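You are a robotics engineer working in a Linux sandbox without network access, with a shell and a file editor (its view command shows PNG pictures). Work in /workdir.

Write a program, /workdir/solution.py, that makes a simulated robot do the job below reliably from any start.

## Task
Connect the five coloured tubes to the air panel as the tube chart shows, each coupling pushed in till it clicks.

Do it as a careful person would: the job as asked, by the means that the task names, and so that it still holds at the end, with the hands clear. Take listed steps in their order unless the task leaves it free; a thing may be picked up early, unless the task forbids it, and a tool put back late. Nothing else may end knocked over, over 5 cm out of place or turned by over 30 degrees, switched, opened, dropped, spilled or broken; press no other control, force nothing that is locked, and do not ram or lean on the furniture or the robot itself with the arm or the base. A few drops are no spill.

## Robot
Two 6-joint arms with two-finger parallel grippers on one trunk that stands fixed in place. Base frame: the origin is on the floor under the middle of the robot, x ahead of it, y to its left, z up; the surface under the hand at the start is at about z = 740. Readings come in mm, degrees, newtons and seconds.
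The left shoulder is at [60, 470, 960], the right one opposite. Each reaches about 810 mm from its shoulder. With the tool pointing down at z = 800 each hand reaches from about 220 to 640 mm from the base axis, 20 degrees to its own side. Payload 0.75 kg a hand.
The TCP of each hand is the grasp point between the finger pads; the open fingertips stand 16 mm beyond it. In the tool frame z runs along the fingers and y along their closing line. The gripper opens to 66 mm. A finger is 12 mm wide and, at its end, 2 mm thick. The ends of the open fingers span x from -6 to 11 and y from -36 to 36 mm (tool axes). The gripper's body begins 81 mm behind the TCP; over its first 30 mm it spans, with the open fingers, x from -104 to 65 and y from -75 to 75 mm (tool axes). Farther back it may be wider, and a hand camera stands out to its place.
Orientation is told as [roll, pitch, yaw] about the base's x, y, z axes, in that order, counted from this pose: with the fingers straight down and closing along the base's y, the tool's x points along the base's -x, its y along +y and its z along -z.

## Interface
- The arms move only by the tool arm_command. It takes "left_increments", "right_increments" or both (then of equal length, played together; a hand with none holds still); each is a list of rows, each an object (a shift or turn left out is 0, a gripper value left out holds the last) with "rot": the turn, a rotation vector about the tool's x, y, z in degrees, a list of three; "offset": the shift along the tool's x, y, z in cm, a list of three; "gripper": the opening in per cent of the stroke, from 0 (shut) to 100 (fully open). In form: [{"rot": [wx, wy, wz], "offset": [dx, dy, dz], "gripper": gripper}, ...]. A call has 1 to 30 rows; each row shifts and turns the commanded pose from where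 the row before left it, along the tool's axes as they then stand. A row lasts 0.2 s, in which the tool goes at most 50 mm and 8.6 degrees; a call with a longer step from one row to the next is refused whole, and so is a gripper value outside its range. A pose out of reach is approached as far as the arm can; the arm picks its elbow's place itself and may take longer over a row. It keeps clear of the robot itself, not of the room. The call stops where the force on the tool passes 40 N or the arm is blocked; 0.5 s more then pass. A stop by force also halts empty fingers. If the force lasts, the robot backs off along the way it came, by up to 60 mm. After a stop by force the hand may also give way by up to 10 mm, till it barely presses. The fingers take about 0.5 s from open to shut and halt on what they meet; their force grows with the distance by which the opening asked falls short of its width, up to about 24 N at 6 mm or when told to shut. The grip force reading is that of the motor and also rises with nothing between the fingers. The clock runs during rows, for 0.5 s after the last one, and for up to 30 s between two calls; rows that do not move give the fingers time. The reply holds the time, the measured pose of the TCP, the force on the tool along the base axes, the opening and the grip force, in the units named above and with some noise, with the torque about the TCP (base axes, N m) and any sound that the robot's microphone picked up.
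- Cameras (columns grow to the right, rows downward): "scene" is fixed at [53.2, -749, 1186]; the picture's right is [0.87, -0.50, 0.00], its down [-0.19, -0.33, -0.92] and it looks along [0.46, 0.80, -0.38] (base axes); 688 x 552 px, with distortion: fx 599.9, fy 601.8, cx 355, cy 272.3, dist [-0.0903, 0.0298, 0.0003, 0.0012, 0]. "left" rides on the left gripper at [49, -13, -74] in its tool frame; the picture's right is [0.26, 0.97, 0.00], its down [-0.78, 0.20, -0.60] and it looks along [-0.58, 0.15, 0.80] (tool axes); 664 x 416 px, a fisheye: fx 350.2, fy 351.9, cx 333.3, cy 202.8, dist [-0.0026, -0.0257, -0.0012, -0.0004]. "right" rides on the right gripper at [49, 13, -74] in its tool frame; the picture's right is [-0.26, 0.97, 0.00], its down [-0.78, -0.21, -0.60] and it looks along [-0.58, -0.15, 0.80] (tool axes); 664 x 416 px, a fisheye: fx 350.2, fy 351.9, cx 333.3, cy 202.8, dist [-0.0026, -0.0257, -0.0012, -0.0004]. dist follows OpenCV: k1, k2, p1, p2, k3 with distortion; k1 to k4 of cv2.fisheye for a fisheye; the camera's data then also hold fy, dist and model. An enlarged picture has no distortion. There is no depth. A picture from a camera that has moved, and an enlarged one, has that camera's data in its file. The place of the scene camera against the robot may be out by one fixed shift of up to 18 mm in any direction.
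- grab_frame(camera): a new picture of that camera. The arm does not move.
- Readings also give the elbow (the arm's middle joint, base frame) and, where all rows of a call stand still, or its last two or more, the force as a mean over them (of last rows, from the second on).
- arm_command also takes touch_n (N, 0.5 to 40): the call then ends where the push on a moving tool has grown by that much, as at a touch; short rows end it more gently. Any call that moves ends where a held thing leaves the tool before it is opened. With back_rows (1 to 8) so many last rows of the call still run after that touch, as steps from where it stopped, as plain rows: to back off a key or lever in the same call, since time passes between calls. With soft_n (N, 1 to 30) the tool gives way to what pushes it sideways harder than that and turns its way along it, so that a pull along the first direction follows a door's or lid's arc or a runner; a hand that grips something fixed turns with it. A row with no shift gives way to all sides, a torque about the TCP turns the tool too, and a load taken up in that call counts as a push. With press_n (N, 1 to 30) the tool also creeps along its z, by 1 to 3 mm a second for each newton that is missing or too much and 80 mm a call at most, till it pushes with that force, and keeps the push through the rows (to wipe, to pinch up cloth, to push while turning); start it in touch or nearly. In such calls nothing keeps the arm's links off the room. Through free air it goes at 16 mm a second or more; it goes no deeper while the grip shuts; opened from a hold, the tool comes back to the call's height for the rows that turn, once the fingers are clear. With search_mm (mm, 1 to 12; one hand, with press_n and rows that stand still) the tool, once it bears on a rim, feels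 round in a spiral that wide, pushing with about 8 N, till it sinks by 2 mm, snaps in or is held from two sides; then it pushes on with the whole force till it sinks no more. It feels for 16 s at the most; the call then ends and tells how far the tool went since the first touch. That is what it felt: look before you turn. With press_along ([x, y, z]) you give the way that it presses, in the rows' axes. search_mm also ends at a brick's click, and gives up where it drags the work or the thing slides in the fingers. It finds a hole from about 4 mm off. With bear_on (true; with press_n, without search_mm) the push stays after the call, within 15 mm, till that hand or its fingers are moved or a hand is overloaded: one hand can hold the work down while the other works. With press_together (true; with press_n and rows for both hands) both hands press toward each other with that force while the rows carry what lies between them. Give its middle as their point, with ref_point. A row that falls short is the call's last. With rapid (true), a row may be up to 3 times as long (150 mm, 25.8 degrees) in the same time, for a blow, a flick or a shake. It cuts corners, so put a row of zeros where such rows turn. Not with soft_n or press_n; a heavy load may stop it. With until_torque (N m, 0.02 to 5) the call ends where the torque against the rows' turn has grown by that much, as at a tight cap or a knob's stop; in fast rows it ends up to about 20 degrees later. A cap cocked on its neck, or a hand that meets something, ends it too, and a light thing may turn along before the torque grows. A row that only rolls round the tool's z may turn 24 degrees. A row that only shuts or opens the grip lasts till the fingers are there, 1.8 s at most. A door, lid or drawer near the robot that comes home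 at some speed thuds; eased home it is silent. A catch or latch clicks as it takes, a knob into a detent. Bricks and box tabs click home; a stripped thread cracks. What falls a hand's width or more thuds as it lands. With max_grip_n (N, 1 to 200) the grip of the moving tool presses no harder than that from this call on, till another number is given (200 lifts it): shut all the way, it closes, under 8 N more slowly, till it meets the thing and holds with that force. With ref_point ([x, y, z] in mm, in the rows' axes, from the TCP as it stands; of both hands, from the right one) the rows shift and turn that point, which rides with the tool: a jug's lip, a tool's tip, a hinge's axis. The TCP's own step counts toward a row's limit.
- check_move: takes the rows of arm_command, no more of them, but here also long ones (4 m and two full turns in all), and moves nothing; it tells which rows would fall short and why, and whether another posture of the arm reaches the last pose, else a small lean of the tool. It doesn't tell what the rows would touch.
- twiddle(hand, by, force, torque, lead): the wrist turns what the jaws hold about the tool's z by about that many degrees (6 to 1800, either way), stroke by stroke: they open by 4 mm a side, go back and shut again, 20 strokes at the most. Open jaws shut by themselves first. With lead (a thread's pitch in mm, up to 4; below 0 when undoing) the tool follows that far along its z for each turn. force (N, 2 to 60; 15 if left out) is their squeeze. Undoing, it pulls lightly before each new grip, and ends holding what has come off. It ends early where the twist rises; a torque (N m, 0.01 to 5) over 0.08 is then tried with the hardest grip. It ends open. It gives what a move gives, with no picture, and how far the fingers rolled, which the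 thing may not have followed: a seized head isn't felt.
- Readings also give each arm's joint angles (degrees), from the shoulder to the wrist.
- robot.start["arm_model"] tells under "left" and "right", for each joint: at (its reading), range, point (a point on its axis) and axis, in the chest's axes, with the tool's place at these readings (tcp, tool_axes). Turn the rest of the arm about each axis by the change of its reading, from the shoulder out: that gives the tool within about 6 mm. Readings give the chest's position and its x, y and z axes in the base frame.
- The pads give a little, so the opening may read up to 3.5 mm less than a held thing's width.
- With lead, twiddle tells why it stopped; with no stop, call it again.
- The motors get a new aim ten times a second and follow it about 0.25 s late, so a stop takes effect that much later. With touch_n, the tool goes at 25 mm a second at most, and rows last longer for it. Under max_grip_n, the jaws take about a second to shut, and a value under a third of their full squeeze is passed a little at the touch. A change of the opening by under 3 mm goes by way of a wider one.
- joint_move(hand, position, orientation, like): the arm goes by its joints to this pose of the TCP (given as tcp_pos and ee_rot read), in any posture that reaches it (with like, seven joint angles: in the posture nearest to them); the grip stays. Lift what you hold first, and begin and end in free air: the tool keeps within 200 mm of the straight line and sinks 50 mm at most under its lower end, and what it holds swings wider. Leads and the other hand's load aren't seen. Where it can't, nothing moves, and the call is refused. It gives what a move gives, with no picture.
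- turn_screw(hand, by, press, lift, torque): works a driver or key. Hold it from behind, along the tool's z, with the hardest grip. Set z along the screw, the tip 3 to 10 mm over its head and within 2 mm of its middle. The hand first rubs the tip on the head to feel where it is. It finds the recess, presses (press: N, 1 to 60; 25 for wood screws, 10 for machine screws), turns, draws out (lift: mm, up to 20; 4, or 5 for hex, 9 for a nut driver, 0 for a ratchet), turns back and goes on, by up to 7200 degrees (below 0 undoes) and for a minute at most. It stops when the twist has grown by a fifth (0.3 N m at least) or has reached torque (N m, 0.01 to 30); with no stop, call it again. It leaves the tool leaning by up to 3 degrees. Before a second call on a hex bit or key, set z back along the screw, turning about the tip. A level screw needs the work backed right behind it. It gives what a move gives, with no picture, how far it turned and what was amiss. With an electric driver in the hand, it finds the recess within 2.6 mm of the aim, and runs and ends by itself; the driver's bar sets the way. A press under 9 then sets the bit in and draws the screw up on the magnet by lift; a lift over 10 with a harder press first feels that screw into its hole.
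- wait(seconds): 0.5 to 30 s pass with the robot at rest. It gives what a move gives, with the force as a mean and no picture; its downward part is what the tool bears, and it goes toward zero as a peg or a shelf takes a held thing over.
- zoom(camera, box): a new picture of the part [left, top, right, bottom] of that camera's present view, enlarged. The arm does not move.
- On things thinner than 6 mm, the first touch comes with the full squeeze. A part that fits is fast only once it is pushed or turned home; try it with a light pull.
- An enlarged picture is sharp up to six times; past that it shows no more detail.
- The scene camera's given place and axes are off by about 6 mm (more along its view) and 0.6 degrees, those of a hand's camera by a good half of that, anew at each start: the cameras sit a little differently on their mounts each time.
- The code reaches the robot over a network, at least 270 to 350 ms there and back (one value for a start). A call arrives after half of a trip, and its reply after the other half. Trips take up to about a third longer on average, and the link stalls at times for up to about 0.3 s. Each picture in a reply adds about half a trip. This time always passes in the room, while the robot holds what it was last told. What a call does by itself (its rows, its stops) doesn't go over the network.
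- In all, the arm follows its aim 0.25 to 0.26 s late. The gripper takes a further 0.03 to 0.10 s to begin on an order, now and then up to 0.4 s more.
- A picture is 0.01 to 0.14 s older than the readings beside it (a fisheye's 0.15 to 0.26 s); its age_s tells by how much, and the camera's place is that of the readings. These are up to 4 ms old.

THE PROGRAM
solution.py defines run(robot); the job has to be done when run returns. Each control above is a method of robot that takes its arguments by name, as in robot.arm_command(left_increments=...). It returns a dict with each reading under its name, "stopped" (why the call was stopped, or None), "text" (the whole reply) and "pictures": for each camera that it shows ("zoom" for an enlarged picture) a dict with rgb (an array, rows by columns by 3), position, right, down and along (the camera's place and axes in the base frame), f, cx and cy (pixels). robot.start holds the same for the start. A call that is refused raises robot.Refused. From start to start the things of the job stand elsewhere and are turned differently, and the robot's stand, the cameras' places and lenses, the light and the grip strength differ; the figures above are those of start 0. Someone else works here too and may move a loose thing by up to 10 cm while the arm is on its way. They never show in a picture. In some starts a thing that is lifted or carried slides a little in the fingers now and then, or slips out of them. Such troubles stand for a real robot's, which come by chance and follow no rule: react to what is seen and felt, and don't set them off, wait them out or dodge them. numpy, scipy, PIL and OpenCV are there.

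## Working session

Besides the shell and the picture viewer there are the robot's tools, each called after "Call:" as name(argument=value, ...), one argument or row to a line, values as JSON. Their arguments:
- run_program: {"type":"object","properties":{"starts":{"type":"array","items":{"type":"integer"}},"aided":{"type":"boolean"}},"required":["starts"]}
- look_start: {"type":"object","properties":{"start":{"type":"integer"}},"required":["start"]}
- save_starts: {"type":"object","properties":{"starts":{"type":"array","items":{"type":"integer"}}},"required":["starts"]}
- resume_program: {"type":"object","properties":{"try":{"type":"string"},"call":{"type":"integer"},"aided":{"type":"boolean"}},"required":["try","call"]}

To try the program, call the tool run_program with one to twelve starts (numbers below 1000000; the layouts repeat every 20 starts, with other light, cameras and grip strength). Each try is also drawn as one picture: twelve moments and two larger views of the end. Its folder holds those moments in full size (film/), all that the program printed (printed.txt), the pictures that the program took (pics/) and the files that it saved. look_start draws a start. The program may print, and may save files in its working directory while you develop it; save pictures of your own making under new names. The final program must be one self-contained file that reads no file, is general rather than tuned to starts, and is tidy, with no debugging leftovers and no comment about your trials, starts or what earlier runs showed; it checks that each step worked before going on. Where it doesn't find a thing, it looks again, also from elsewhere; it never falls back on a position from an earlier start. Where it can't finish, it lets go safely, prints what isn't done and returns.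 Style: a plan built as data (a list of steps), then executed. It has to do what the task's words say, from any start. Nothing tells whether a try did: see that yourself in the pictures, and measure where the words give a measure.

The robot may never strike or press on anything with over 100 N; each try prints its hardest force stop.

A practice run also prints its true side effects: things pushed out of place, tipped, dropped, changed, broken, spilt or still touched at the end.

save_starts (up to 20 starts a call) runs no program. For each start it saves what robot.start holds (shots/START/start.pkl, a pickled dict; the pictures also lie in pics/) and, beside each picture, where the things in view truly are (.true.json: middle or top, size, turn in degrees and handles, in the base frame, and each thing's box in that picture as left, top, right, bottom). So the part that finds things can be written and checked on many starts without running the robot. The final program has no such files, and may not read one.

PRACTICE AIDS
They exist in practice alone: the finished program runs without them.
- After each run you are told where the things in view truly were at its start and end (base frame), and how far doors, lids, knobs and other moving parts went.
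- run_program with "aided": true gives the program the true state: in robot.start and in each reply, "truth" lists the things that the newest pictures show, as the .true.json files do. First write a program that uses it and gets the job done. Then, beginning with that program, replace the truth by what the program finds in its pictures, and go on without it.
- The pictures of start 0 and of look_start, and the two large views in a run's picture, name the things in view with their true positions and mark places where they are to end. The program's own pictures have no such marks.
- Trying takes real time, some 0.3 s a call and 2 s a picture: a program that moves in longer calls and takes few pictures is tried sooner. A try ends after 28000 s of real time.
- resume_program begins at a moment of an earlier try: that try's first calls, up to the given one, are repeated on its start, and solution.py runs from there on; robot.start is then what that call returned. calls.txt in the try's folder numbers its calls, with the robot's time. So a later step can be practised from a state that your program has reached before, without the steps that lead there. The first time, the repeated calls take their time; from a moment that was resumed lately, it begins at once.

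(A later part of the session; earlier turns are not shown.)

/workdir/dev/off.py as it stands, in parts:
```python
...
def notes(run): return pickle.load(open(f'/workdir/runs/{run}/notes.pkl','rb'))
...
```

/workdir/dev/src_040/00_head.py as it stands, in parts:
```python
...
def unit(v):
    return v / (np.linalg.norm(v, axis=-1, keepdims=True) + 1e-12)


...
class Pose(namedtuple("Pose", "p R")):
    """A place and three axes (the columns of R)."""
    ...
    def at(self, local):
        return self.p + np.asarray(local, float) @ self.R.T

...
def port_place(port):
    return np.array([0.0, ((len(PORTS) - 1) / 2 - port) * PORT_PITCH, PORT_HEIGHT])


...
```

```bash
cd /workdir && cat src/45_plan.py; cat dev/rec.py; cat dev/t39.py
```

```text
# ---------------------------------------------------------------- postures and the plan

class Bench:
    """What stands fixed on the table, and the postures that the hands can take among it."""

    LEANS, LOOSE_LEANS, ROLLS = range(12, 37, 4), range(-16, 37, 6), range(-30, 31, 3)
    GRIP_AT = -3.5
    FINGERTIPS = lattice(FINGER[0, 1:3], (-NARROW / 2, NARROW / 2), FINGER[:1, 0])

    def __init__(self, arms, panel):
        self.arms, self.panel, self.seated = arms, panel, frozenset()
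        self.inward, self.left = panel.R.T[:2]
        self.room = {1: 2 * PANEL_HALF, -1: 2 * PANEL_HALF}
        across = np.linspace(-PANEL_HALF, PANEL_HALF, 60)
        self.casing = np.vstack([lattice([0], across, np.linspace(8, PANEL_HEIGHT, 6)),
                                 lattice([25], across, [PANEL_HEIGHT]), lattice([50, 75, PANEL_DEPTH], across, [92]),
                                 lattice(np.arange(10, PANEL_DEPTH, 10), across[[0, -1]], np.linspace(8, PANEL_HEIGHT, 6))])

    def at_port(self, port):
        """The pose of a coupling that is seated in the port."""
        return self.panel @ Pose(port_place(port) + X * (SEATED - TIP), np.eye(3))

    def cost(self, arm, tool, opening, seated):
        """How awkward that pose of the hand is; infinite if it is out of reach or would collide."""
        cost = arm.chain.strain(tool)
        if cost == np.inf or tool.R[2, 2] > -0.7 or self.inward @ tool.R[:, 0] > 0.3:
            return np.inf
        hand = self.panel.inverse() @ tool
        hard, soft = intrusion(hand.local(self.casing), opening).max(), -np.inf
        for port in seated:
            depths = intrusion(hand.local(port_place(port) - np.arange(4, 80, 8)[:, None] * X), opening)
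            hard, soft = max(hard, depths[:4].max() + BODY_RADIUS - 2), max(soft, depths[4:].max() + 3)
        return np.inf if hard > 0 else cost + 2 * ramp(hard, -4, 0) + 3 * ramp(soft, 0, 16)

    def sunk(self, tool, clearance):
        """How far the hand has to rise for its open fingertips to be that clear of the table."""
        return max(0, TABLE_Z + clearance - tool.at(self.FINGERTIPS)[:, 2].min())

    def grasp(self, arm, frame, lean, seated, at=GRIP_AT):
        """The best pose in which to close on the frame's x axis, with that lean: (cost, pose)."""
        choices = []
        for roll in (0, -5, 5, -10, 10):
            R = frame.R @ tool_axes(lean, roll)
            tool = Pose(frame.at(X * at) - R @ PAD, R)
            tool = tool.shifted(R[:, 2] * self.sunk(tool, 0.7) / min(R[2, 2], -0.1))
            choices.append((self.cost(arm, tool, NARROW, seated) + (roll / 7) ** 2, tool))
            if choices[0][0] < 0.5:
                break
        return cheapest(choices)

    def loose_grasps(self, arm, frame, seated):
        """Grasps that only serve to move a thing, from either side: (cost, pose)."""
        sides = (frame, frame @ Pose(np.zeros(3), turn(Z * math.pi)))
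        grasps = [(self.grasp(arm, side, lean, seated), lean) for side in sides for lean in self.LOOSE_LEANS]
        return [(cost + ((lean - 20) / 20) ** 2, tool) for (cost, tool), lean in grasps]

    def hold(self, arm, frame, held, seated):
        """The best roll about the coupling's axis for holding it at the frame: (cost, the frame so rolled)."""
        choices = []
        for roll in self.ROLLS:
            rolled = frame @ Pose(np.zeros(3), turn(X * math.radians(roll)))
            tool = rolled @ held.inverse()
            cost = self.cost(arm, tool, 2 * BODY_RADIUS, seated) + arm.chain.strain(tool.shifted(-40 * frame.R[:, 0]))
            choices.append((cost + (roll / 22) ** 2, rolled))
        return cheapest(choices)

    def nominal(self, lean):
        """How a coupling is meant to sit in the fingers."""
        axis = X @ tool_axes(lean)
        return in_fingers(PAD + 2 * Z - self.GRIP_AT * axis, axis)

    def plugging(self, arm, port, seated):
        """The cost of each lean with which that arm can plug into the port."""
        return self.plugging_beside(arm, port, seated & {port - 1, port + 1})

    @cache
    def plugging_beside(self, arm, port, neighbours):
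        costs = {lean: self.hold(arm, self.at_port(port), self.nominal(lean), neighbours)[0] for lean in self.LEANS}
        return {lean: cost + ((lean - 24) / 12) ** 2 for lean, cost in costs.items() if cost < np.inf}


# One move of a coupling: to a port, or else to a spot (y) on the table. mate: the side on which
# the tube's other end comes down, 1 for left and -1 for right; 0 if that end is plugged in.
Step = namedtuple("Step", "colour arm end port spot mate")


class Lie:
    """How a tube lies.

    ends: its loose couplings from left to right (panel frame); doubts: an extra cost for picking each;
    lies_on: the colours that it crosses over; been_at: the spots where it was laid down before."""

    def __init__(self, ends, doubts=(0, 0), lies_on=(), been_at=()):
        self.ends, self.doubts, self.lies_on, self.been_at = ends, doubts, lies_on, been_at
        a, d = ends[0], ends[-1]
        b, c = (end.at(X * (0.32 * np.linalg.norm(a.p - d.p) - 240)) for end in (a, d))
        t = np.linspace(0, 1, 60)[:, None]
        self.points = (1 - t) ** 3 * a.p + 3 * t * (1 - t) * ((1 - t) * b + t * c) + t ** 3 * d.p
        self.span = (self.points[:, 1].min(), self.points[:, 1].max())
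        self.closed = len(ends) == 2 and np.linalg.norm(a.p - d.p) < 0.4 * U_WIDTH

    def distance(self, place):
        """How far the place is from the tube, as seen from above."""
        return np.linalg.norm((self.points - place)[:, :2], axis=1).min()

    def fences(self, place, margin):
        """Whether the tube bars the way from that place out from the panel."""
        return np.any((self.points[:, 0] < place[0] + margin) & (np.abs(self.points[:, 1] - place[1]) < margin))


class Planner:
    """Finds the cheapest list of steps; one pick costs 1.

    A connected tube arches over the table, and a hand that reaches under it may tear it out.
    So loose tubes are laid aside first where need be, and a free end comes down only where no
    arch is above it: if need be on the far side of the first port, to be carried across.
    Of two tubes that cross, the upper is taken first. One whose ends meet is first laid open,
    as they may be hooked together. Each time that a tube is laid aside, doing so again costs more."""

    SPOT_X, SPOTS = -95.0, np.arange(-520.0, 521, 20)
    # The stretch that a tube sweeps as it is laid down, from its middle: on the hand's side and the other.
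    SWEEP = (77.0, 93.0)

    def __init__(self, bench):
        self.bench = bench
        self.laid = [Lie([along([self.SPOT_X, y + side * U_WIDTH / 2, BODY_RADIUS], X) for side in (1, -1)]) for y in self.SPOTS]
        self.connected = {colour: Lie([bench.panel.inverse() @ bench.at_port(port) for port in ports_of(colour)]) for colour in CHART}

    @cache
    def landing(self, port, mate):
        """How the free end comes to lie when the other is plugged into the port."""
        return Lie([along([-85, port_place(port)[1] + mate * LANDING, BODY_RADIUS], level(mate * math.radians(40)))])

    @cache
    def grasping(self, arm, lie, side):
        return {lean: self.bench.grasp(arm, self.bench.panel @ lie.ends[side], lean, ())[0] for lean in Bench.LEANS}

    @cache
    def moving(self, arm, lie, side):
        return cheapest(self.bench.loose_grasps(arm, self.bench.panel @ lie.ends[side], ()))[0] / 6

    @cache
    def lowering(self, arm, port):
        return arm.chain.strain(Pose(self.bench.at_port(port).at(-STANDOFF * X), self.bench.panel.R @ tool_axes(24)).at_height(STANDING_Z))

    @cache
    def plugging(self, lie, side, port, seated):
        """The cost of the better arm's postures from that end to the port, and that arm."""
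        return cheapest(((cost + self.grasping(arm, lie, side)[lean] + (self.lowering(arm, port) if len(lie.ends) == 2 else 0)) / 6, arm)
                        for arm in self.bench.arms for lean, cost in self.bench.plugging(arm, port, seated).items())

    def arches(self, seated):
        return [arch for colour, arch in self.connected.items() if seated.issuperset(ports_of(colour))]

    @cache
    def covered(self, lie, side, seated):
        """Whether that end lies within an arch, from 0 to 1."""
        x, y, _ = lie.ends[side].p
        return max((ramp(max(arch.span[0] - y, y - arch.span[1]), 50, 25) for arch in self.arches(seated)), default=0) * ramp(x, -200, -180)

    @cache
    def hemmed(self, lie, side, seated):
        """Whether an arch passes right over that end, from 0 to 1."""
        return max((ramp(arch.distance(lie.ends[side].p), 48, 25) for arch in self.arches(seated)), default=0)

    @cache
    def crowded(self, lie, side, other):
        return ramp(other.distance(lie.ends[side].p), 34, 14)

    def swept(self, spots, side):
        return spots - self.SWEEP[1 - side], spots + self.SWEEP[side]

    def has_room(self, spots, side):
        low, high = self.swept(spots, side)
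        return (low > 55 - self.bench.room[-1]) & (high < self.bench.room[1] - 55)

    @cache
    def overlap(self, side, span):
        low, high = self.swept(self.SPOTS, side)
        return ramp(np.maximum(span[0] - high, low - span[1]), 10, -45)

    @cache
    def laying(self, arm, side, seated):
        """The cost of each spot for that arm, but for the loose tubes."""
        reach = np.array([min(self.grasping(arm, lie, side).values()) for lie in self.laid])
        return reach / 6 + sum(5 * self.overlap(side, arch.span) for arch in self.arches(seated))

    @cache
    def picking(self, lie, side, seated):
        above = 2.5 * self.covered(lie, side, seated) + 2 * self.hemmed(lie, side, seated) + 0.2 * self.covered(lie, side - 1, seated)
        return 1 + lie.doubts[side] + above

    @cache
    def connections(self, colour, lie, seated):
        """The ways to connect the tube from where it lies, were no other in the way: (cost, side, free end's y, steps)."""
        ways = []
        for side, (first, second) in product((0, 1), permutations(ports_of(colour))) if len(lie.ends) == 2 else ():
            mate = 2 * side - 1
            free, across = self.landing(first, mate), mate * (second - first) > 0
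            there, arm = self.plugging(lie, side, first, seated)
            onward, taker = self.plugging(free, 0, second, seated | {first})
            above = 6 * self.hemmed(free, 0, seated) + 2.5 * self.covered(free, 0, seated)
            cost = self.picking(lie, side, seated) + there + onward + above + 1.2 * across + 4 * lie.closed
            if cost < np.inf:
                ways.append((cost, side, free.ends[0].p[1], [Step(colour, arm, self.bench.panel @ lie.ends[side], first, None, mate),
                                                             Step(colour, taker, self.bench.panel @ free.ends[0], second, None, 0)]))
        return ways

    @cache
    def from_spots(self, colour, seated):
        return np.array([cheapest(self.connections(colour, lie, seated))[0] for lie in self.laid])

    @cache
    def outlook(self, colour, lie, seated):
        """The least that the tube can still cost."""
        moved = min(self.picking(lie, side, seated) for side in range(len(lie.ends))) + self.from_spots(colour, seated).min()
        return min(cheapest(self.connections(colour, lie, seated))[0], moved, 12)

    def options(self, colour, lies, seated):
        """What can be done with that tube next: (cost, steps, how it then lies or None once it is connected)."""
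        lie, others = lies[colour], [other for name, other in lies.items() if name != colour]
        buried = 2.5 * sum(colour in other.lies_on for other in others) * (lie not in self.laid)
        crowded = [buried + 0.4 * sum(self.crowded(lie, side, other) for other in others) for side in range(len(lie.ends))]
        for cost, side, y, steps in self.connections(colour, lie, seated):
            in_the_way = sum(ramp(max(other.span[0] - y, y - other.span[1]), 45, 15) for other in others)
            yield cost + crowded[side] + 1.3 * in_the_way, steps, None
        moves, costs = list(product(range(len(lie.ends)), self.bench.arms)), []
        again = sum(0.3 + 2 * ramp(np.abs(self.SPOTS - spot), 70, 30) for spot in lie.been_at)
        for side, arm in moves:
            spots = self.laying(arm, side, seated) + sum(1.2 * self.overlap(side, other.span) for other in others)
            spots = np.where(self.has_room(self.SPOTS, side) & (spots < 2), spots, np.inf)
            costs.append(self.picking(lie, side, seated) + crowded[side] + self.moving(arm, lie, side) + spots + again)
        costs = np.array(costs)
        worth = costs.min(0) + self.from_spots(colour, seated) - np.abs(self.SPOTS) / 5000
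        for stretch in np.array_split(np.arange(len(self.SPOTS)), 7):
            k = stretch[worth[stretch].argmin()]
            if worth[k] < np.inf:
                side, arm = moves[costs[:, k].argmin()]
                step = Step(colour, arm, self.bench.panel @ lie.ends[side], None, self.SPOTS[k], 2 * side - 1)
                yield costs[:, k].min(), [step], self.laid[k]

    def search(self, lies, greed):
        """A weighted A* search: (how many of the tubes stay loose, steps)."""
        ticket, seen, best = count(), set(), (len(lies), [])
        queue = [(0.0, next(ticket), 0.0, [], lies, self.bench.seated)]
        while queue and best[0] and len(seen) < 3000:
            _, _, cost, steps, left, seated = heapq.heappop(queue)
            if tuple(left.items()) in seen:
                continue
            seen.add(tuple(left.items()))
            if len(left) < best[0]:
                best = (len(left), steps)
                if not left: dbg("    plan", greed, cost, len(seen))  # DEV
            for colour in left:
                for extra, more, lie in self.options(colour, left, seated):
                    after = {**left, colour: lie} if lie else {name: other for name, other in left.items() if name != colour}
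                    taken = seated if lie else seated.union(ports_of(colour))
                    promise = cost + extra + greed * sum(self.outlook(*item, taken) for item in after.items())
                    heapq.heappush(queue, (promise, next(ticket), cost + extra, steps + more, after, taken))
        return best

    def plan(self, lies):
        """The steps that connect these wholly loose tubes, or as many of them as can be."""
        best = (len(lies), [])
        for greed in (1.2, 1.6, 3.0):
            best = cheapest([best, self.search(lies, greed)]) if best[0] else best
        return best[1]

    def finish(self, colour, lie):
        """The step that plugs in the loose end of a tube whose other end is seated."""
        port, = set(ports_of(colour)) - self.bench.seated
        end = self.bench.panel @ lie.ends[0]
        arm = self.plugging(lie, 0, port, self.bench.seated)[1]
        return [Step(colour, arm or max(self.bench.arms, key=lambda arm: arm.side * end.p[1]), end, port, None, 0)]

    def pull(self, colour, arm, coupling, hold, length):
        """The best shift for a hand that holds a tube that far from its coupling, to bring this into the open: (cost, shift)."""
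        panel, arches, choices = self.bench.panel, self.arches(self.bench.seated), []
        coupling, hold = panel.local([coupling, hold])
        tethers = [port_place(port) - (SEATED + TIP) * X for port in self.bench.seated.intersection(ports_of(colour))]
        for way in (70 * level(angle) for angle in np.radians(range(75, 286, 15))):
            fenced = any(arch.fences(hold + share * way, 14) for arch in arches for share in (0, 0.5, 1))
            taut = any(np.linalg.norm(hold + way - tether) > 0.9 * (TUBE_LENGTH - length) for tether in tethers)
            x, y, _ = hold + way
            if not (fenced or taut) and x > -245 and 110 - self.bench.room[-1] < y < self.bench.room[1] - 110:
                hemmed = max((ramp(arch.distance(coupling + 0.6 * way), 45, 0) for arch in arches), default=0)
                strain = arm.chain.strain(Pose(panel.at(hold + way), DOWN))
                choices.append((4 * hemmed + strain + ramp(x, -190, -245) - way @ unit(hold - coupling) / 70, panel.R @ way))
        return cheapest(choices)

import pickle, time, traceback
DBG = open("dbg.txt", "w")
np.set_printoptions(precision=1, suppress=True, linewidth=220)
NOTES = []
def dbg(*a):
    print(f"[{REC.n if REC else 0}]", *[f"{v:.2f}" if isinstance(v, (float, np.floating)) else v for v in a], file=DBG, flush=True)
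def note(tag, picture=None, **kw):
    d = dict(tag=tag, n=REC.n, truth=REC.truth, **kw)
    if picture is not None:
        d.update(data={**picture.data, "rgb": cv2.imencode(".png", np.asarray(picture.data["rgb"]))[1]}, pose=tuple(picture.pose), hidden=np.packbits(picture.hidden),
                 tool=tuple(picture.tool) if hasattr(picture, "tool") else None, call=picture.call)
    NOTES.append(d)
REC = None
class Recorder:
    def __init__(self, robot):
        global REC
        REC = self; self.robot = robot; self.start = robot.start; self.Refused = robot.Refused; self.n = 0; self.truth = robot.start.get("truth"); self.t0 = time.time()
    def __getattr__(self, name):
        f = getattr(self.robot, name)
        def call(**kw):
            r = f(**kw); self.n += 1
            if r.get("truth"): self.truth = r["truth"]
            extra = [l for l in r["text"].split("\n") if not l.startswith(("left", "right", "chest", "t:", "taken", "stops so far")) and "of its own" not in l]
            if extra: dbg("   TEXT", extra)
            return r
        return call
def truth(colour):
    out = []
    for t in REC.truth or []:
        if t["name"] == colour + " coupling":
            a, b = np.radians(t["yaw"] + 90), np.radians(t["tilt"]); d = np.array([np.cos(a) * np.sin(b), np.sin(a) * np.sin(b), np.cos(b)])
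            out.append((np.array(t["centre"]), d))
    return out
_init = Picture.__init__
def _keep(self, data):
    _init(self, data); self.data = data; self.call = REC.n if REC else 0
Picture.__init__ = _keep
PUSH = []
def dbg_err(job, colour, pose):
    T = truth(colour)
    if not T: return ("-",)
    c, d = min(T, key=lambda t: np.linalg.norm(t[0] - pose.p)); a = pose.R[:, 0]
    return pose.p - c, round(math.degrees(math.acos(min(1, abs(a @ d))))), "pitch", round(math.degrees(math.asin(a[2]))), "head", round(math.degrees(heading(a)))
def dbg_ends(job, colour, found):
    out = []
    for e in found:
        T = truth(colour); d = min([np.linalg.norm(t[0] - e.place) for t in T] or [-1])
        out.append(f"{job.bench.panel.local(e.place).round()} {math.degrees(heading(e.axis)):.0f}d s{e.score:.2f} e{d:.0f}")
    if out: dbg("    see", colour, "; ".join(out))
def dbg_seated(job, arm, colour, port, held):
    pass
def finish(job=None):
    dbg("real time", time.time() - REC.t0, "cpu", time.process_time(), "seated", job and job.bench and sorted(job.bench.seated))
    if job and job.bench: pickle.dump(tuple(job.bench.panel), open("panel.pkl", "wb"))
    pickle.dump(NOTES, open("notes.pkl", "wb"))
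exec(open('dev/off.py').read())
N=[n for n in notes(sys.argv[1]) if n['tag']=='gaps' and int(sys.argv[2]) in n['ports']]
ims=[]
for n in N:
    p=load(n); im=bgr(p); panel=Pose(*n['panel']); port=int(sys.argv[2])
    home=panel@Pose(port_place(port)+X*(SEATED-TIP),np.eye(3))
    print(n['n'],n['gaps'],[panel.local(c).round(1) for c,d in true_of(n,colour_of(port))])
    draw(im,p,home,(255,0,255)); uv=p.project(home.p).astype(int); r=int(32*p.scale(home.p))
    crop=cv2.getRectSubPix(im,(2*r,2*r),tuple(map(float,uv))); ims.append(cv2.resize(crop,(400,400)))
cv2.imwrite('v/a.png',np.hstack(ims))
```

```bash
cd /workdir && ls runs | tail -40; grep -h GAP runs/05[0-2]*/dbg.txt | head -100
```

```text
036_start200615
037_start200615
038_start200615
039_start201
039_start204
039_start205
039_start206
039_start207
039_start211
039_start215
039_start216
039_start218
039_start219
040_start300000
040_start300061
040_start300122
040_start300183
040_start300244
040_start300305
040_start300366
040_start300427
040_start300488
040_start300549
041_start300244
042_start300244
043_start300244
044_start300244
045_start300244
046_start300244
047_start300244
048_start300244
049_start300244
050_start300244
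051_start300244
052_start230
052_start232
052_start233
052_start234
052_start237
052_start300244
[559] GAP 8 red 0.13 share 0.78 match 0.94 fix (array([ 1. ,  0.3, -0.2]), (np.int64(184), np.int64(40))) err [ 0.7  5.4 -1.1] 1 pitch 0 head -3
[559] GAP 9 black -0.31 share 0.94 match 0.86 fix (array([ 1. ,  0.3, -0.2]), (np.int64(184), np.int64(40))) err [ 1.8  6.2 -1.6] 1 pitch 1 head -1
[561] GAP 6 black 0.26 share 0.96 match 0.82 fix (array([ 1.1,  0.7, -0.8]), (np.int64(187), np.int64(39))) err [-0.8  6.4 -1.6] 1 pitch 1 head 2
[561] GAP 7 green -0.60 share 0.87 match 0.96 fix (array([ 1.1,  0.7, -0.8]), (np.int64(187), np.int64(39))) err [ 0.8  5.6 -1.5] 2 pitch -1 head 0
[563] GAP 4 green -0.16 share 0.94 match 0.98 fix (array([ 0.3,  0.4, -0.1]), (np.int64(187), np.int64(41))) err [-1.8  5.7 -1.5] 1 pitch 0 head 1
[563] GAP 5 red 0.62 share 0.73 match 0.92 fix (array([ 0.3,  0.4, -0.1]), (np.int64(187), np.int64(41))) err [-1.8  5.6 -1. ] 2 pitch -1 head 3
[565] GAP 2 blue 0.50 share 0.40 match 0.23 fix (array([-0.1,  0.2, -0.3]), (np.int64(165), np.int64(38))) err [-2.8  5.5 -0.4] 5 pitch 0 head 4
[565] GAP 3 yellow 2.29 share 0.66 match 0.69 fix (array([-0.1,  0.2, -0.3]), (np.int64(165), np.int64(38))) err [-3.9  6.4 -1.1] 1 pitch -2 head 2
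[569] GAP 2 blue 0.79 share 0.95 match 0.97 fix (array([-0.1,  0.3, -0.3]), (np.int64(215), np.int64(46))) err [-3.1  5.7 -0.5] 3 pitch 1 head 1
[572] GAP 3 yellow 2.30 share 0.71 match 0.70 fix (array([ 0.6, -0.2, -0.5]), (np.int64(204), np.int64(36))) err [-3.9  6.4 -1.1] 1 pitch -2 head 2
[574] GAP 3 yellow 1.09 share 0.50 match 0.27 fix (array([-0.1, -0.2, -0.3]), (np.int64(132), np.int64(27))) err [-2.7  6.7 -1.4] 1 pitch 0 head 2
[576] GAP 0 blue -0.63 share 0.94 match 0.94 fix (array([ 0.1,  0.5, -0.1]), (np.int64(181), np.int64(37))) err [-4.1  6.  -1.5] 1 pitch 0 head 1
[576] GAP 1 yellow -0.15 share 0.66 match 0.89 fix (array([ 0.1,  0.5, -0.1]), (np.int64(181), np.int64(37))) err [-3.9  6.3 -1.2] 2 pitch -2 head 1
[666] GAP 0 blue -0.55 share 0.92 match 0.94 fix (array([-0.1,  0.6, -0.4]), (np.int64(182), np.int64(37))) err [-4.1  5.9 -1.5] 1 pitch 0 head 1
[666] GAP 1 yellow -0.09 share 0.69 match 0.89 fix (array([-0.1,  0.6, -0.4]), (np.int64(182), np.int64(37))) err [-3.9  6.4 -1.2] 1 pitch -1 head 1
[668] GAP 2 blue 0.73 share 0.94 match 0.95 fix (array([ 0.5, -0.6,  0.3]), (np.int64(200), np.int64(41))) err [-3.   5.8 -0.5] 2 pitch 1 head 1
[668] GAP 3 yellow 0.06 share 0.57 match 0.43 fix (array([ 0.5, -0.6,  0.3]), (np.int64(200), np.int64(41))) err [-2.7  6.  -1.4] 1 pitch 0 head 1
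[672] GAP 4 green -0.13 share 0.93 match 0.98 fix (array([ 0.2,  0.1, -0.3]), (np.int64(189), np.int64(39))) err [-1.8  5.7 -1.4] 1 pitch 0 head 1
[672] GAP 5 red 0.62 share 0.73 match 0.91 fix (array([ 0.2,  0.1, -0.3]), (np.int64(189), np.int64(39))) err [-1.8  5.6 -1. ] 2 pitch -1 head 2
[675] GAP 6 black 0.25 share 0.93 match 0.81 fix (array([ 0.3,  0.2, -0.4]), (np.int64(185), np.int64(39))) err [-0.8  6.4 -1.5] 1 pitch 1 head 2
[675] GAP 7 green -0.70 share 0.86 match 0.98 fix (array([ 0.3,  0.2, -0.4]), (np.int64(185), np.int64(39))) err [ 0.8  5.5 -1.6] 2 pitch -1 head 0
[677] GAP 8 red 0.11 share 0.78 match 0.93 fix (array([ 1.1,  0.1, -0.3]), (np.int64(183), np.int64(39))) err [ 0.7  5.4 -1.2] 0 pitch 0 head -3
[677] GAP 9 black -0.30 share 0.96 match 0.86 fix (array([ 1.1,  0.1, -0.3]), (np.int64(183), np.int64(39))) err [ 1.8  6.1 -1.6] 1 pitch 1 head -1
[530] GAP 8 red -0.74 share 0.79 match 0.95 fix (array([ 0.6, -0. ,  0.2]), (np.int64(183), np.int64(40))) err [ 5.5  1.8 -0.3] 2 pitch 2 head -2
[530] GAP 9 black -0.50 share 0.94 match 0.88 fix (array([ 0.6, -0. ,  0.2]), (np.int64(183), np.int64(40))) err [ 5.2  1.3 -0.8] 1 pitch 1 head 0
[532] GAP 6 black -0.74 share 0.94 match 0.88 fix (array([0.7, 0.2, 0.1]), (np.int64(183), np.int64(39))) err [ 5.5  2.1 -0.8] 1 pitch 1 head 1
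[532] GAP 7 green -0.43 share 0.85 match 0.99 fix (array([0.7, 0.2, 0.1]), (np.int64(183), np.int64(39))) err [ 5.2  1.1 -1. ] 1 pitch 0 head -2
[534] GAP 4 green 2.00 share 0.00 match 0.08 fix (array([0.9, 0.3, 0.3]), (np.int64(160), np.int64(36))) err [ 2.9  2.1 -0.6] 1 pitch 0 head 0
[534] GAP 5 red -3.44 share 0.65 match 0.96 fix (array([0.9, 0.3, 0.3]), (np.int64(160), np.int64(36))) err [ 8.3  1.4 -0.1] 6 pitch 7 head 2
[536] GAP 4 green -1.14 share 0.83 match 0.95 fix (array([ 0.8, -0.1,  0.3]), (np.int64(164), np.int64(38))) err [ 6.   1.8 -1.1] 1 pitch -1 head 1
[540] GAP 2 blue 0.13 share 0.93 match 0.98 fix (array([0.3, 0.4, 0.1]), (np.int64(212), np.int64(39))) err [ 5.8  2.3 -0.7] 1 pitch 1 head 0
[540] GAP 3 yellow 1.17 share 0.71 match 0.82 fix (array([0.3, 0.4, 0.1]), (np.int64(212), np.int64(39))) err [ 4.7  1.6 -0.3] 1 pitch -1 head 1
[542] GAP 0 blue -0.68 share 0.96 match 0.93 fix (array([-0.1,  0.4,  0.1]), (np.int64(182), np.int64(38))) err [ 5.7  2.4 -0.6] 1 pitch 0 head 0
[542] GAP 1 yellow 0.18 share 0.75 match 0.89 fix (array([-0.1,  0.4,  0.1]), (np.int64(182), np.int64(38))) err [ 4.8  1.8 -0.4] 1 pitch -1 head 0
[531] GAP 8 red -0.57 share 0.79 match 0.90 fix (array([ 0.1, -0.2, -0.3]), (np.int64(182), np.int64(38))) err [2.3 1.5 0.1] 0 pitch 0 head -2
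[531] GAP 9 black -0.83 share 0.96 match 0.73 fix (array([ 0.1, -0.2, -0.3]), (np.int64(182), np.int64(38))) err [ 2.6  1.2 -0.3] 1 pitch 1 head -1
[533] GAP 6 black -0.68 share 0.83 match 0.82 fix (array([ 0.4, -0.1, -0.3]), (np.int64(181), np.int64(39))) err [ 2.4  1.8 -0.2] 0 pitch 0 head 1
[533] GAP 7 green -0.52 share 0.87 match 0.96 fix (array([ 0.4, -0.1, -0.3]), (np.int64(181), np.int64(39))) err [ 2.3  1.2 -0.2] 0 pitch 0 head -1
[535] GAP 4 green -0.46 share 0.93 match 0.97 fix (array([ 0.5, -0. ,  0. ]), (np.int64(180), np.int64(39))) err [ 2.2  1.9 -0.2] 0 pitch 0 head 1
[535] GAP 5 red -0.42 share 0.72 match 0.90 fix (array([ 0.5, -0. ,  0. ]), (np.int64(180), np.int64(39))) err [2.2 1.7 0.3] 0 pitch 0 head 1
[539] GAP 2 blue -0.86 share 0.88 match 0.96 fix (array([0.5, 1.4, 0.3]), (np.int64(201), np.int64(34))) err [ 2.6  1.7 -0.2] 1 pitch 1 head -1
[539] GAP 3 yellow -3.06 share 0.50 match 0.90 fix (array([0.5, 1.4, 0.3]), (np.int64(201), np.int64(34))) err [4.8 1.8 0.4] 9 pitch 10 head 1
[541] GAP 0 blue -0.91 share 0.93 match 0.92 fix (array([-0.1,  1.3, -0.5]), (np.int64(167), np.int64(36))) err [ 2.7  2.3 -0.2] 1 pitch 1 head 0
[541] GAP 1 yellow 0.39 share 0.66 match 0.84 fix (array([-0.1,  1.3, -0.5]), (np.int64(167), np.int64(36))) err [1.4 1.9 0.2] 3 pitch -2 head 0
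[536] GAP 8 red -0.34 share 0.76 match 0.92 fix (array([ 0. , -0.1, -0.7]), (np.int64(185), np.int64(39))) err [ 8.3  4.3 -0.3] 0 pitch 0 head -2
[536] GAP 9 black -0.79 share 0.96 match 0.76 fix (array([ 0. , -0.1, -0.7]), (np.int64(185), np.int64(39))) err [ 9.2  3.6 -0.7] 1 pitch 0 head -1
[538] GAP 6 black -0.18 share 0.85 match 0.88 fix (array([1.1, 0.9, 0. ]), (np.int64(185), np.int64(39))) err [ 7.1  4.1 -0.7] 1 pitch 0 head 1
[538] GAP 7 green -0.18 share 0.88 match 0.97 fix (array([1.1, 0.9, 0. ]), (np.int64(185), np.int64(39))) err [ 7.6  3.6 -0.8] 0 pitch 0 head -1
[540] GAP 4 green -0.77 share 0.35 match 0.20 fix (array([0.2, 0.6, 0. ]), (np.int64(162), np.int64(37))) err [ 6.6  4.4 -0.6] 2 pitch 0 head 3
[540] GAP 5 red 0.43 share 0.68 match 0.84 fix (array([0.2, 0.6, 0. ]), (np.int64(162), np.int64(37))) err [ 5.9  3.6 -0.2] 1 pitch -1 head 3
[544] GAP 4 green -1.05 share 0.91 match 0.95 fix (array([0.3, 0.4, 0.5]), (np.int64(213), np.int64(49))) err [ 6.9  4.1 -1. ] 2 pitch -1 head 2
[547] GAP 2 blue 0.21 share 0.93 match 0.96 fix (array([-0.3, -0.1, -0.2]), (np.int64(192), np.int64(37))) err [ 4.6  3.7 -0.7] 1 pitch 1 head 1
[547] GAP 3 yellow 0.02 share 0.72 match 0.87 fix (array([-0.3, -0.1, -0.2]), (np.int64(192), np.int64(37))) err [ 5.3  3.6 -0.4] 2 pitch -2 head 0
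[549] GAP 0 blue -0.31 share 0.95 match 0.95 fix (array([-0.2,  0.6,  0. ]), (np.int64(182), np.int64(39))) err [ 4.   4.7 -0.6] 1 pitch 0 head 1
[549] GAP 1 yellow 0.41 share 0.71 match 0.90 fix (array([-0.2,  0.6,  0. ]), (np.int64(182), np.int64(39))) err [ 3.8  3.5 -0.3] 2 pitch -2 head 0
[593] GAP 8 red -0.55 share 0.74 match 0.89 fix (array([ 0.5,  0. , -0.1]), (np.int64(183), np.int64(37))) err [-1.4 -4.8 -0.3] 1 pitch 1 head -3
[593] GAP 9 black -0.83 share 0.95 match 0.77 fix (array([ 0.5,  0. , -0.1]), (np.int64(183), np.int64(37))) err [-1.6 -5.1 -0.8] 0 pitch 0 head -1
[595] GAP 6 black -0.70 share 0.85 match 0.83 fix (array([ 0.4,  0.1, -0.1]), (np.int64(186), np.int64(38))) err [-0.2 -4.5 -0.7] 1 pitch 1 head 0
[595] GAP 7 green -0.66 share 0.83 match 0.94 fix (array([ 0.4,  0.1, -0.1]), (np.int64(186), np.int64(38))) err [-0.8 -5.2 -0.9] 1 pitch 0 head -2
[597] GAP 4 green -0.69 share 0.92 match 0.95 fix (array([ 0.2,  0. , -0.2]), (np.int64(186), np.int64(38))) err [ 0.8 -4.5 -0.8] 0 pitch 0 head 1
[597] GAP 5 red -0.79 share 0.74 match 0.89 fix (array([ 0.2,  0. , -0.2]), (np.int64(186), np.int64(38))) err [ 0.4 -4.8 -0.2] 1 pitch 2 head 1
[599] GAP 2 blue -1.30 share 0.72 match 0.29 fix (array([ 0.3,  0.4, -0.1]), (np.int64(169), np.int64(38))) err [ 2.5 -4.7 -0.5] 2 pitch -1 head 1
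[599] GAP 3 yellow 0.24 share 0.66 match 0.73 fix (array([ 0.3,  0.4, -0.1]), (np.int64(169), np.int64(38))) err [ 0.4 -5.3 -0.3] 5 pitch -4 head -1
[603] GAP 2 blue -0.88 share 0.88 match 0.96 fix (array([-0.2,  0.9, -0.3]), (np.int64(224), np.int64(47))) err [ 2.1 -5.1 -0.4] 2 pitch -1 head -1
[606] GAP 0 blue -0.86 share 0.89 match 0.91 fix (array([-0.8,  1.3, -1.7]), (np.int64(177), np.int64(35))) err [ 3.1 -3.9 -0.6] 1 pitch 1 head 0
[606] GAP 1 yellow 0.52 share 0.64 match 0.83 fix (array([-0.8,  1.3, -1.7]), (np.int64(177), np.int64(35))) err [ 2.2 -4.4 -0.3] 2 pitch -1 head 0
[494] GAP 8 red 0.54 share 0.77 match 0.94 fix (array([0. , 1.1, 0.8]), (np.int64(185), np.int64(42))) err [-6.2 -3.5 -0.2] 1 pitch 1 head -4
[494] GAP 9 black 0.32 share 0.96 match 0.76 fix (array([0. , 1.1, 0.8]), (np.int64(185), np.int64(42))) err [-6.4 -3.6 -0.6] 1 pitch 1 head -3
[496] GAP 6 black -0.47 share 0.93 match 0.81 fix (array([0.9, 1.4, 0.3]), (np.int64(183), np.int64(39))) err [-5.4 -3.8 -0.5] 2 pitch 1 head 2
[496] GAP 7 green -0.73 share 0.83 match 0.99 fix (array([0.9, 1.4, 0.3]), (np.int64(183), np.int64(39))) err [-5.5 -4.7 -0.7] 1 pitch 0 head -1
[498] GAP 4 green -0.59 share 0.85 match 0.51 fix (array([2.1, 1.3, 0.2]), (np.int64(184), np.int64(45))) err [-4.5 -3.1 -0.5] 1 pitch 0 head 1
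[498] GAP 5 red 1.08 share 0.72 match 0.86 fix (array([2.1, 1.3, 0.2]), (np.int64(184), np.int64(45))) err [-5.6 -4.2  0. ] 2 pitch 0 head 2
[502] GAP 2 blue -0.39 share 0.97 match 0.93 fix (array([0.8, 0.2, 0.6]), (np.int64(203), np.int64(37))) err [-3.9 -3.9 -0.4] 1 pitch 0 head -1
[502] GAP 3 yellow -3.11 share 0.62 match 0.92 fix (array([0.8, 0.2, 0.6]), (np.int64(203), np.int64(37))) err [-1.6 -3.4  0.2] 10 pitch 11 head 0
[504] GAP 0 blue -0.72 share 0.99 match 0.94 fix (array([-0.3,  0.6,  0.5]), (np.int64(184), np.int64(40))) err [-2.8 -3.3 -0.4] 1 pitch 1 head 0
[504] GAP 1 yellow 0.61 share 0.74 match 0.88 fix (array([-0.3,  0.6,  0.5]), (np.int64(184), np.int64(40))) err [-4.5 -3.7 -0.2] 2 pitch -1 head 0
```

```bash
cd /workdir && cat dev/off.py; grep -h GAP runs/0[3-5]*/dbg.txt | awk '{print $5}' | sort -n | awk '{a[NR]=$1} END{print NR, a[1],a[int(NR*0.05)],a[int(NR*.5)],a[int(NR*.95)],a[int(NR*.99)],a[NR]}'; grep GAP runs/0[2-5]*/dbg.txt | awk '$5>1.0 || $7<0.45 || $9<0.55' | cut -c1-220
```

```text
import glob,sys,pickle
sys.path.insert(0,'/workdir/dev'); from sheet import sheet
for _f in sorted(glob.glob('/workdir/src/[0-4]*.py')): exec(open(_f).read())
np.set_printoptions(precision=1,suppress=True,linewidth=220)
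def notes(run): return pickle.load(open(f'/workdir/runs/{run}/notes.pkl','rb'))
def load(n):
    d=dict(n['data']); d['rgb']=cv2.imdecode(d['rgb'],1); p=Picture(d); p.raw=d['rgb']; p.pose=Pose(*n['pose'])
    p.hidden=np.unpackbits(n['hidden'])[:p.hidden.size].reshape(p.hidden.shape).astype(bool)
    if n.get('tool'): p.tool=Pose(*n['tool'])
    return p
def bgr(p,gain=1.0): return np.clip(p.raw[...,::-1]*gain,0,255).astype(np.uint8).copy()
def draw(im,p,pose,col=(0,255,0)):
    for uv in p.project(pose.at(outline(pose.local(p.pose.p))[0])): cv2.circle(im,tuple(uv.round().astype(int)),1,col,-1)
def true_of(n,colour):
    out=[]
    for t in n['truth'] or []:
        if t['name']==colour+' coupling':
            a,b=np.radians(t['yaw']+90),np.radians(t['tilt']); out.append((np.array(t['centre']),np.array([np.cos(a)*np.sin(b),np.sin(a)*np.sin(b),np.cos(b)])))
    return out
274 -3.44 -1.06 -0.39 0.86 2.19 2.50
runs/020_start69/dbg.txt:[528] GAP 2 blue -0.00 share 0.00 match 0.15 fix (array([0.6, 0.9, 0.3]), (np.int64(161), np.int64(37))) err [5.8 2.4 0.1] 0 pitch 0 head 0
runs/020_start70/dbg.txt:[528] GAP 2 blue -0.87 share 0.80 match 0.26 fix (array([0.5, 0.1, 0.2]), (np.int64(168), np.int64(36))) err [-2.9  5.7 -0.1] 3 pitch 0 head 3
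runs/020_start71/dbg.txt:[506] GAP 4 green -0.80 share 0.90 match 0.32 fix (array([1.4, 1.1, 0.1]), (np.int64(175), np.int64(41))) err [-0.2 -3.8  0.6] 2 pitch -2 head 2
runs/020_start72/dbg.txt:[532] GAP 4 green -0.36 share 0.78 match 0.32 fix (array([0.6, 0.5, 0.4]), (np.int64(170), np.int64(40))) err [4.4 2.5 0.1] 1 pitch 0 head 2
runs/020_start74/dbg.txt:[617] GAP 4 green -0.63 share 0.57 match 0.22 fix (array([0.7, 0.5, 0.1]), (np.int64(168), np.int64(38))) err [ 5.9  3.7 -0.7] 2 pitch 0 head 4
runs/020_start77/dbg.txt:[547] GAP 2 blue -0.97 share 0.40 match 0.22 fix (array([0.7, 0.6, 0.4]), (np.int64(168), np.int64(39))) err [ 1.9 -3.2 -0.2] 2 pitch 0 head 2
runs/022_start106/dbg.txt:[534] GAP 4 green 7.51 share 0.67 match 0.99 fix (array([ 0.6, -1.6,  0.6]), (np.int64(36), np.int64(1))) err [ 0.4 -0.4 -0.8] 6 pitch -6 head 1
runs/022_start106/dbg.txt:[534] GAP 5 red 4.57 share 0.86 match 0.88 fix (array([ 0.6, -1.6,  0.6]), (np.int64(36), np.int64(1))) err [ 2.1  1.9 -0.3] 5 pitch 5 head 4
runs/022_start109/dbg.txt:[554] GAP 2 blue -1.17 share 0.53 match 0.21 fix (array([ 1.3,  0.6, -0.4]), (np.int64(170), np.int64(39))) err [4.9 2.6 0.2] 3 pitch -1 head 2
runs/022_start111/dbg.txt:[519] GAP 4 green -0.36 share 0.95 match 0.30 fix (array([1.1, 0.8, 0.4]), (np.int64(176), np.int64(41))) err [ 0.9 -3.7  0.8] 1 pitch -1 head 1
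runs/022_start113/dbg.txt:[516] GAP 6 black 0.02 share 0.93 match 0.52 fix (array([ 0.4,  0. , -0.3]), (np.int64(169), np.int64(39))) err [ 2.5  0.5 -0.8] 2 pitch 1 head 2
runs/022_start114/dbg.txt:[545] GAP 4 green -0.31 share 0.78 match 0.28 fix (array([0.4, 0.7, 0.4]), (np.int64(171), np.int64(40))) err [ 6.   3.8 -0. ] 2 pitch 0 head 3
runs/022_start118/dbg.txt:[538] GAP 8 red 2.28 share 0.78 match 0.85 fix (array([ 0.2,  0. , -0.2]), (np.int64(186), np.int64(46))) err [ 2.  -2.8  0.5] 1 pitch 2 head -3
runs/022_start118/dbg.txt:[540] GAP 8 red 2.31 share 0.75 match 0.83 fix (array([ 0.4,  0.3, -0.1]), (np.int64(205), np.int64(54))) err [ 1.9 -3.   0.7] 0 pitch 1 head -3
runs/022_start118/dbg.txt:[542] GAP 8 red 2.53 share 0.88 match 0.98 fix (array([ 0.6,  0.2, -0.2]), (np.int64(194), np.int64(56))) err [ 1.7 -3.   0.1] 0 pitch 1 head -3
runs/023_start100/dbg.txt:[209] GAP 1 yellow 3.68 share 0.74 match 0.74 fix (array([ 0.1,  0.9, -0. ]), (np.int64(199), np.int64(48))) err [ 5.2 -3.2  0.4] 2 pitch -1 head 0
runs/023_start100/dbg.txt:[211] GAP 1 yellow 3.20 share 0.91 match 0.91 fix (array([0. , 0.5, 0.1]), (np.int64(179), np.int64(53))) err [ 5.7 -3.2 -0. ] 1 pitch 0 head 0
runs/023_start100/dbg.txt:[448] GAP 4 green 4.82 share 0.87 match 1.00 fix (array([0.8, 0.9, 0.9]), (np.int64(238), np.int64(78))) err [ 4.7 -3.3 -0.6] 1 pitch 0 head 2
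runs/023_start100/dbg.txt:[450] GAP 4 green 5.03 share 0.81 match 0.97 fix (array([0.6, 0.5, 0.7]), (np.int64(190), np.int64(67))) err [ 4.5 -3.2 -0.4] 1 pitch 0 head 3
runs/023_start113/dbg.txt:[251] GAP 1 yellow 4.40 share 0.76 match 0.73 fix (array([ 0.2,  0.6, -0.2]), (np.int64(194), np.int64(47))) err [1.8 1.7 0.1] 2 pitch -1 head 0
runs/023_start113/dbg.txt:[253] GAP 1 yellow 4.07 share 0.91 match 0.90 fix (array([ 0.2,  0.8, -0.6]), (np.int64(189), np.int64(49))) err [ 2.2  1.8 -0.2] 0 pitch 1 head 0
runs/023_start113/dbg.txt:[454] GAP 4 green 3.99 share 0.88 match 0.93 fix (array([ 0.3,  0.1, -0.6]), (np.int64(223), np.int64(72))) err [ 2.5  0.8 -0.6] 1 pitch -1 head 2
runs/023_start113/dbg.txt:[456] GAP 4 green 3.93 share 0.79 match 0.99 fix (array([ 0.5, -0.1, -0.7]), (np.int64(192), np.int64(64))) err [ 2.5  0.8 -0.7] 1 pitch -2 head 2
runs/023_start113/dbg.txt:[630] GAP 6 black -0.15 share 0.94 match 0.53 fix (array([ 0.4,  0. , -0.4]), (np.int64(170), np.int64(39))) err [ 2.8  1.1 -0.6] 2 pitch 1 head 2
runs/023_start118/dbg.txt:[255] GAP 7 green 4.15 share 0.89 match 0.94 fix (array([ 0.4,  0.2, -0.4]), (np.int64(210), np.int64(64))) err [ 2.1 -2.2 -0.8] 1 pitch -1 head 1
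runs/023_start118/dbg.txt:[257] GAP 7 green 4.90 share 0.72 match 0.96 fix (array([ 0.4, -0. , -0.8]), (np.int64(215), np.int64(72))) err [ 1.3 -2.3 -1.1] 3 pitch -3 head 0
runs/023_start118/dbg.txt:[440] GAP 8 red 4.53 share 0.86 match 0.89 fix (array([ 0.5,  0.2, -0.5]), (np.int64(203), np.int64(53))) err [ 1.8 -2.3 -0.2] 0 pitch 0 head -4
runs/023_start118/dbg.txt:[442] GAP 8 red 4.50 share 0.91 match 0.99 fix (array([ 0.3,  0.2, -0.8]), (np.int64(197), np.int64(59))) err [ 1.8 -2.3 -0.8] 1 pitch 1 head -4
runs/029_start147/dbg.txt:[558] GAP 2 blue -0.00 share 0.00 match 0.00 fix (array([1.1, 1.2, 0. ]), (np.int64(145), np.int64(29))) err [ 3.9  6.4 -0.1] 1 pitch 0 head 1
runs/032_start167/dbg.txt:[552] GAP 2 blue -0.00 share 0.00 match 0.00 fix (array([1.9, 1.4, 0.5]), (np.int64(147), np.int64(29))) err [ 1.8  4.9 -0.1] 1 pitch 0 head 0
runs/038_start200615/dbg.txt:[236] GAP 7 green 2.19 share 0.90 match 0.64 fix (array([0.4, 0.1, 0.4]), (np.int64(214), np.int64(59))) err [ 3.9 -4.3 -0.9] 3 pitch -2 head -2
runs/038_start200615/dbg.txt:[238] GAP 7 green 2.50 share 0.97 match 0.98 fix (array([ 0.4,  0.3, -0.1]), (np.int64(206), np.int64(65))) err [ 3.6 -4.2 -1.2] 3 pitch -2 head -3
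runs/038_start200615/dbg.txt:[342] GAP 1 yellow 1.02 share 0.69 match 0.79 fix (array([-0.4,  1. , -0.7]), (np.int64(182), np.int64(37))) err [ 6.9 -4.1  0.4] 2 pitch -2 head 0
runs/039_start201/dbg.txt:[584] GAP 3 yellow 1.14 share 0.71 match 0.74 fix (array([0.4, 0.2, 0.4]), (np.int64(218), np.int64(44))) err [0.1 4.9 0.5] 2 pitch -2 head 1
runs/039_start204/dbg.txt:[541] GAP 4 green -0.42 share 0.87 match 0.44 fix (array([1.9, 1.3, 0.4]), (np.int64(182), np.int64(44))) err [-5.7 -3.9 -0.3] 0 pitch 0 head 1
runs/039_start207/dbg.txt:[566] GAP 2 blue -0.00 share 0.00 match 0.20 fix (array([1.9, 1.6, 0.2]), (np.int64(162), np.int64(37))) err [2.5 5.3 0.6] 1 pitch 0 head 1
runs/039_start207/dbg.txt:[566] GAP 3 yellow 1.60 share 0.62 match 0.72 fix (array([1.9, 1.6, 0.2]), (np.int64(162), np.int64(37))) err [2.4 5.4 0.9] 3 pitch -2 head -1
runs/039_start207/dbg.txt:[573] GAP 3 yellow 1.60 share 0.65 match 0.71 fix (array([0.5, 0.4, 0.3]), (np.int64(200), np.int64(37))) err [2.4 5.5 0.9] 2 pitch -2 head -2
runs/039_start207/dbg.txt:[575] GAP 3 yellow 1.21 share 0.53 match 0.77 fix (array([-0.2,  0.1,  0.1]), (np.int64(146), np.int64(32))) err [2.8 5.5 0.8] 2 pitch -2 head -3
runs/039_start211/dbg.txt:[531] GAP 4 green -0.84 share 0.90 match 0.30 fix (array([ 1. ,  0.6, -0.2]), (np.int64(176), np.int64(42))) err [-0.1 -3.  -0. ] 2 pitch -2 head 2
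runs/052_start230/dbg.txt:[565] GAP 2 blue 0.50 share 0.40 match 0.23 fix (array([-0.1,  0.2, -0.3]), (np.int64(165), np.int64(38))) err [-2.8  5.5 -0.4] 5 pitch 0 head 4
runs/052_start230/dbg.txt:[565] GAP 3 yellow 2.29 share 0.66 match 0.69 fix (array([-0.1,  0.2, -0.3]), (np.int64(165), np.int64(38))) err [-3.9  6.4 -1.1] 1 pitch -2 head 2
runs/052_start230/dbg.txt:[572] GAP 3 yellow 2.30 share 0.71 match 0.70 fix (array([ 0.6, -0.2, -0.5]), (np.int64(204), np.int64(36))) err [-3.9  6.4 -1.1] 1 pitch -2 head 2
runs/052_start230/dbg.txt:[574] GAP 3 yellow 1.09 share 0.50 match 0.27 fix (array([-0.1, -0.2, -0.3]), (np.int64(132), np.int64(27))) err [-2.7  6.7 -1.4] 1 pitch 0 head 2
runs/052_start230/dbg.txt:[668] GAP 3 yellow 0.06 share 0.57 match 0.43 fix (array([ 0.5, -0.6,  0.3]), (np.int64(200), np.int64(41))) err [-2.7  6.  -1.4] 1 pitch 0 head 1
runs/052_start232/dbg.txt:[534] GAP 4 green 2.00 share 0.00 match 0.08 fix (array([0.9, 0.3, 0.3]), (np.int64(160), np.int64(36))) err [ 2.9  2.1 -0.6] 1 pitch 0 head 0
runs/052_start232/dbg.txt:[540] GAP 3 yellow 1.17 share 0.71 match 0.82 fix (array([0.3, 0.4, 0.1]), (np.int64(212), np.int64(39))) err [ 4.7  1.6 -0.3] 1 pitch -1 head 1
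runs/052_start234/dbg.txt:[540] GAP 4 green -0.77 share 0.35 match 0.20 fix (array([0.2, 0.6, 0. ]), (np.int64(162), np.int64(37))) err [ 6.6  4.4 -0.6] 2 pitch 0 head 3
runs/052_start237/dbg.txt:[599] GAP 2 blue -1.30 share 0.72 match 0.29 fix (array([ 0.3,  0.4, -0.1]), (np.int64(169), np.int64(38))) err [ 2.5 -4.7 -0.5] 2 pitch -1 head 1
runs/052_start300244/dbg.txt:[498] GAP 4 green -0.59 share 0.85 match 0.51 fix (array([2.1, 1.3, 0.2]), (np.int64(184), np.int64(45))) err [-4.5 -3.1 -0.5] 1 pitch 0 head 1
runs/052_start300244/dbg.txt:[498] GAP 5 red 1.08 share 0.72 match 0.86 fix (array([2.1, 1.3, 0.2]), (np.int64(184), np.int64(45))) err [-5.6 -4.2  0. ] 2 pitch 0 head 2
```

```bash
cd /workdir && cat > dev/t40.py <<'E'
exec(open('dev/off.py').read())
for run in sys.argv[1:]:
    for n in notes(run):
        if n['tag']=='gaps':
            panel=Pose(*n['panel']); tool=Pose(*n['tool']); cam=Pose(*n['pose'])
            mouth=panel.at(np.mean([port_place(p) for p in n['ports']],axis=0))-12*panel.R[:,0]
            d=unit(tool.p-cam.p); v=mouth-cam.p; off=v-d*(v@d)
            print(run,n['n'],n['ports'],{k:(None if g is None else round(g,1)) for k,g in n['gaps'].items()},'mouth',mouth.round(),'off-line',off.round())
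E
python3 dev/t40.py 052_start230 052_start232 052_start234 052_start237 | grep -E '\[2|\[3|\[4'
```

```text
052_start230 563 [4, 5] {4: np.float64(-0.2), 5: np.float64(0.6)} mouth [536. -94. 779.] off-line [-3.  1. -2.]
052_start230 565 [2, 3] {2: None, 3: np.float64(2.3)} mouth [535.  16. 779.] off-line [37. 55. 15.]
052_start230 569 [2] {2: np.float64(0.8)} mouth [535.  44. 779.] off-line [ 8. -7.  5.]
052_start230 572 [3] {3: np.float64(2.3)} mouth [535. -11. 779.] off-line [ 14. -27.   8.]
052_start230 574 [3] {3: None} mouth [535. -11. 779.] off-line [ 56. -75.  12.]
052_start230 668 [2, 3] {2: np.float64(0.7), 3: np.float64(0.1)} mouth [535.  16. 779.] off-line [ 26. -36.   9.]
052_start230 672 [4, 5] {4: np.float64(-0.1), 5: np.float64(0.6)} mouth [536. -94. 779.] off-line [7. 5. 4.]
052_start232 534 [4, 5] {4: None, 5: np.float64(-3.4)} mouth [543.   2. 779.] off-line [27. 54.  8.]
052_start232 536 [4] {4: np.float64(-1.1)} mouth [543.  29. 779.] off-line [26. 49. 14.]
052_start232 540 [2, 3] {2: np.float64(0.1), 3: np.float64(1.2)} mouth [543. 112. 779.] off-line [10. -4.  5.]
052_start234 540 [4, 5] {4: None, 5: np.float64(0.4)} mouth [544.   4. 779.] off-line [35. 54. 14.]
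052_start234 544 [4] {4: np.float64(-1.1)} mouth [544.  31. 779.] off-line [ 16. -11.  11.]
052_start234 547 [2, 3] {2: np.float64(0.2), 3: np.float64(0.0)} mouth [543. 114. 779.] off-line [-5. -1. -3.]
052_start237 597 [4, 5] {4: np.float64(-0.7), 5: np.float64(-0.8)} mouth [ 538. -105.  779.] off-line [ 4. -0.  2.]
052_start237 599 [2, 3] {2: None, 3: np.float64(0.2)} mouth [539.   5. 779.] off-line [36. 49. 14.]
052_start237 603 [2] {2: np.float64(-0.9)} mouth [539.  33. 779.] off-line [ 8. -7.  6.]
```

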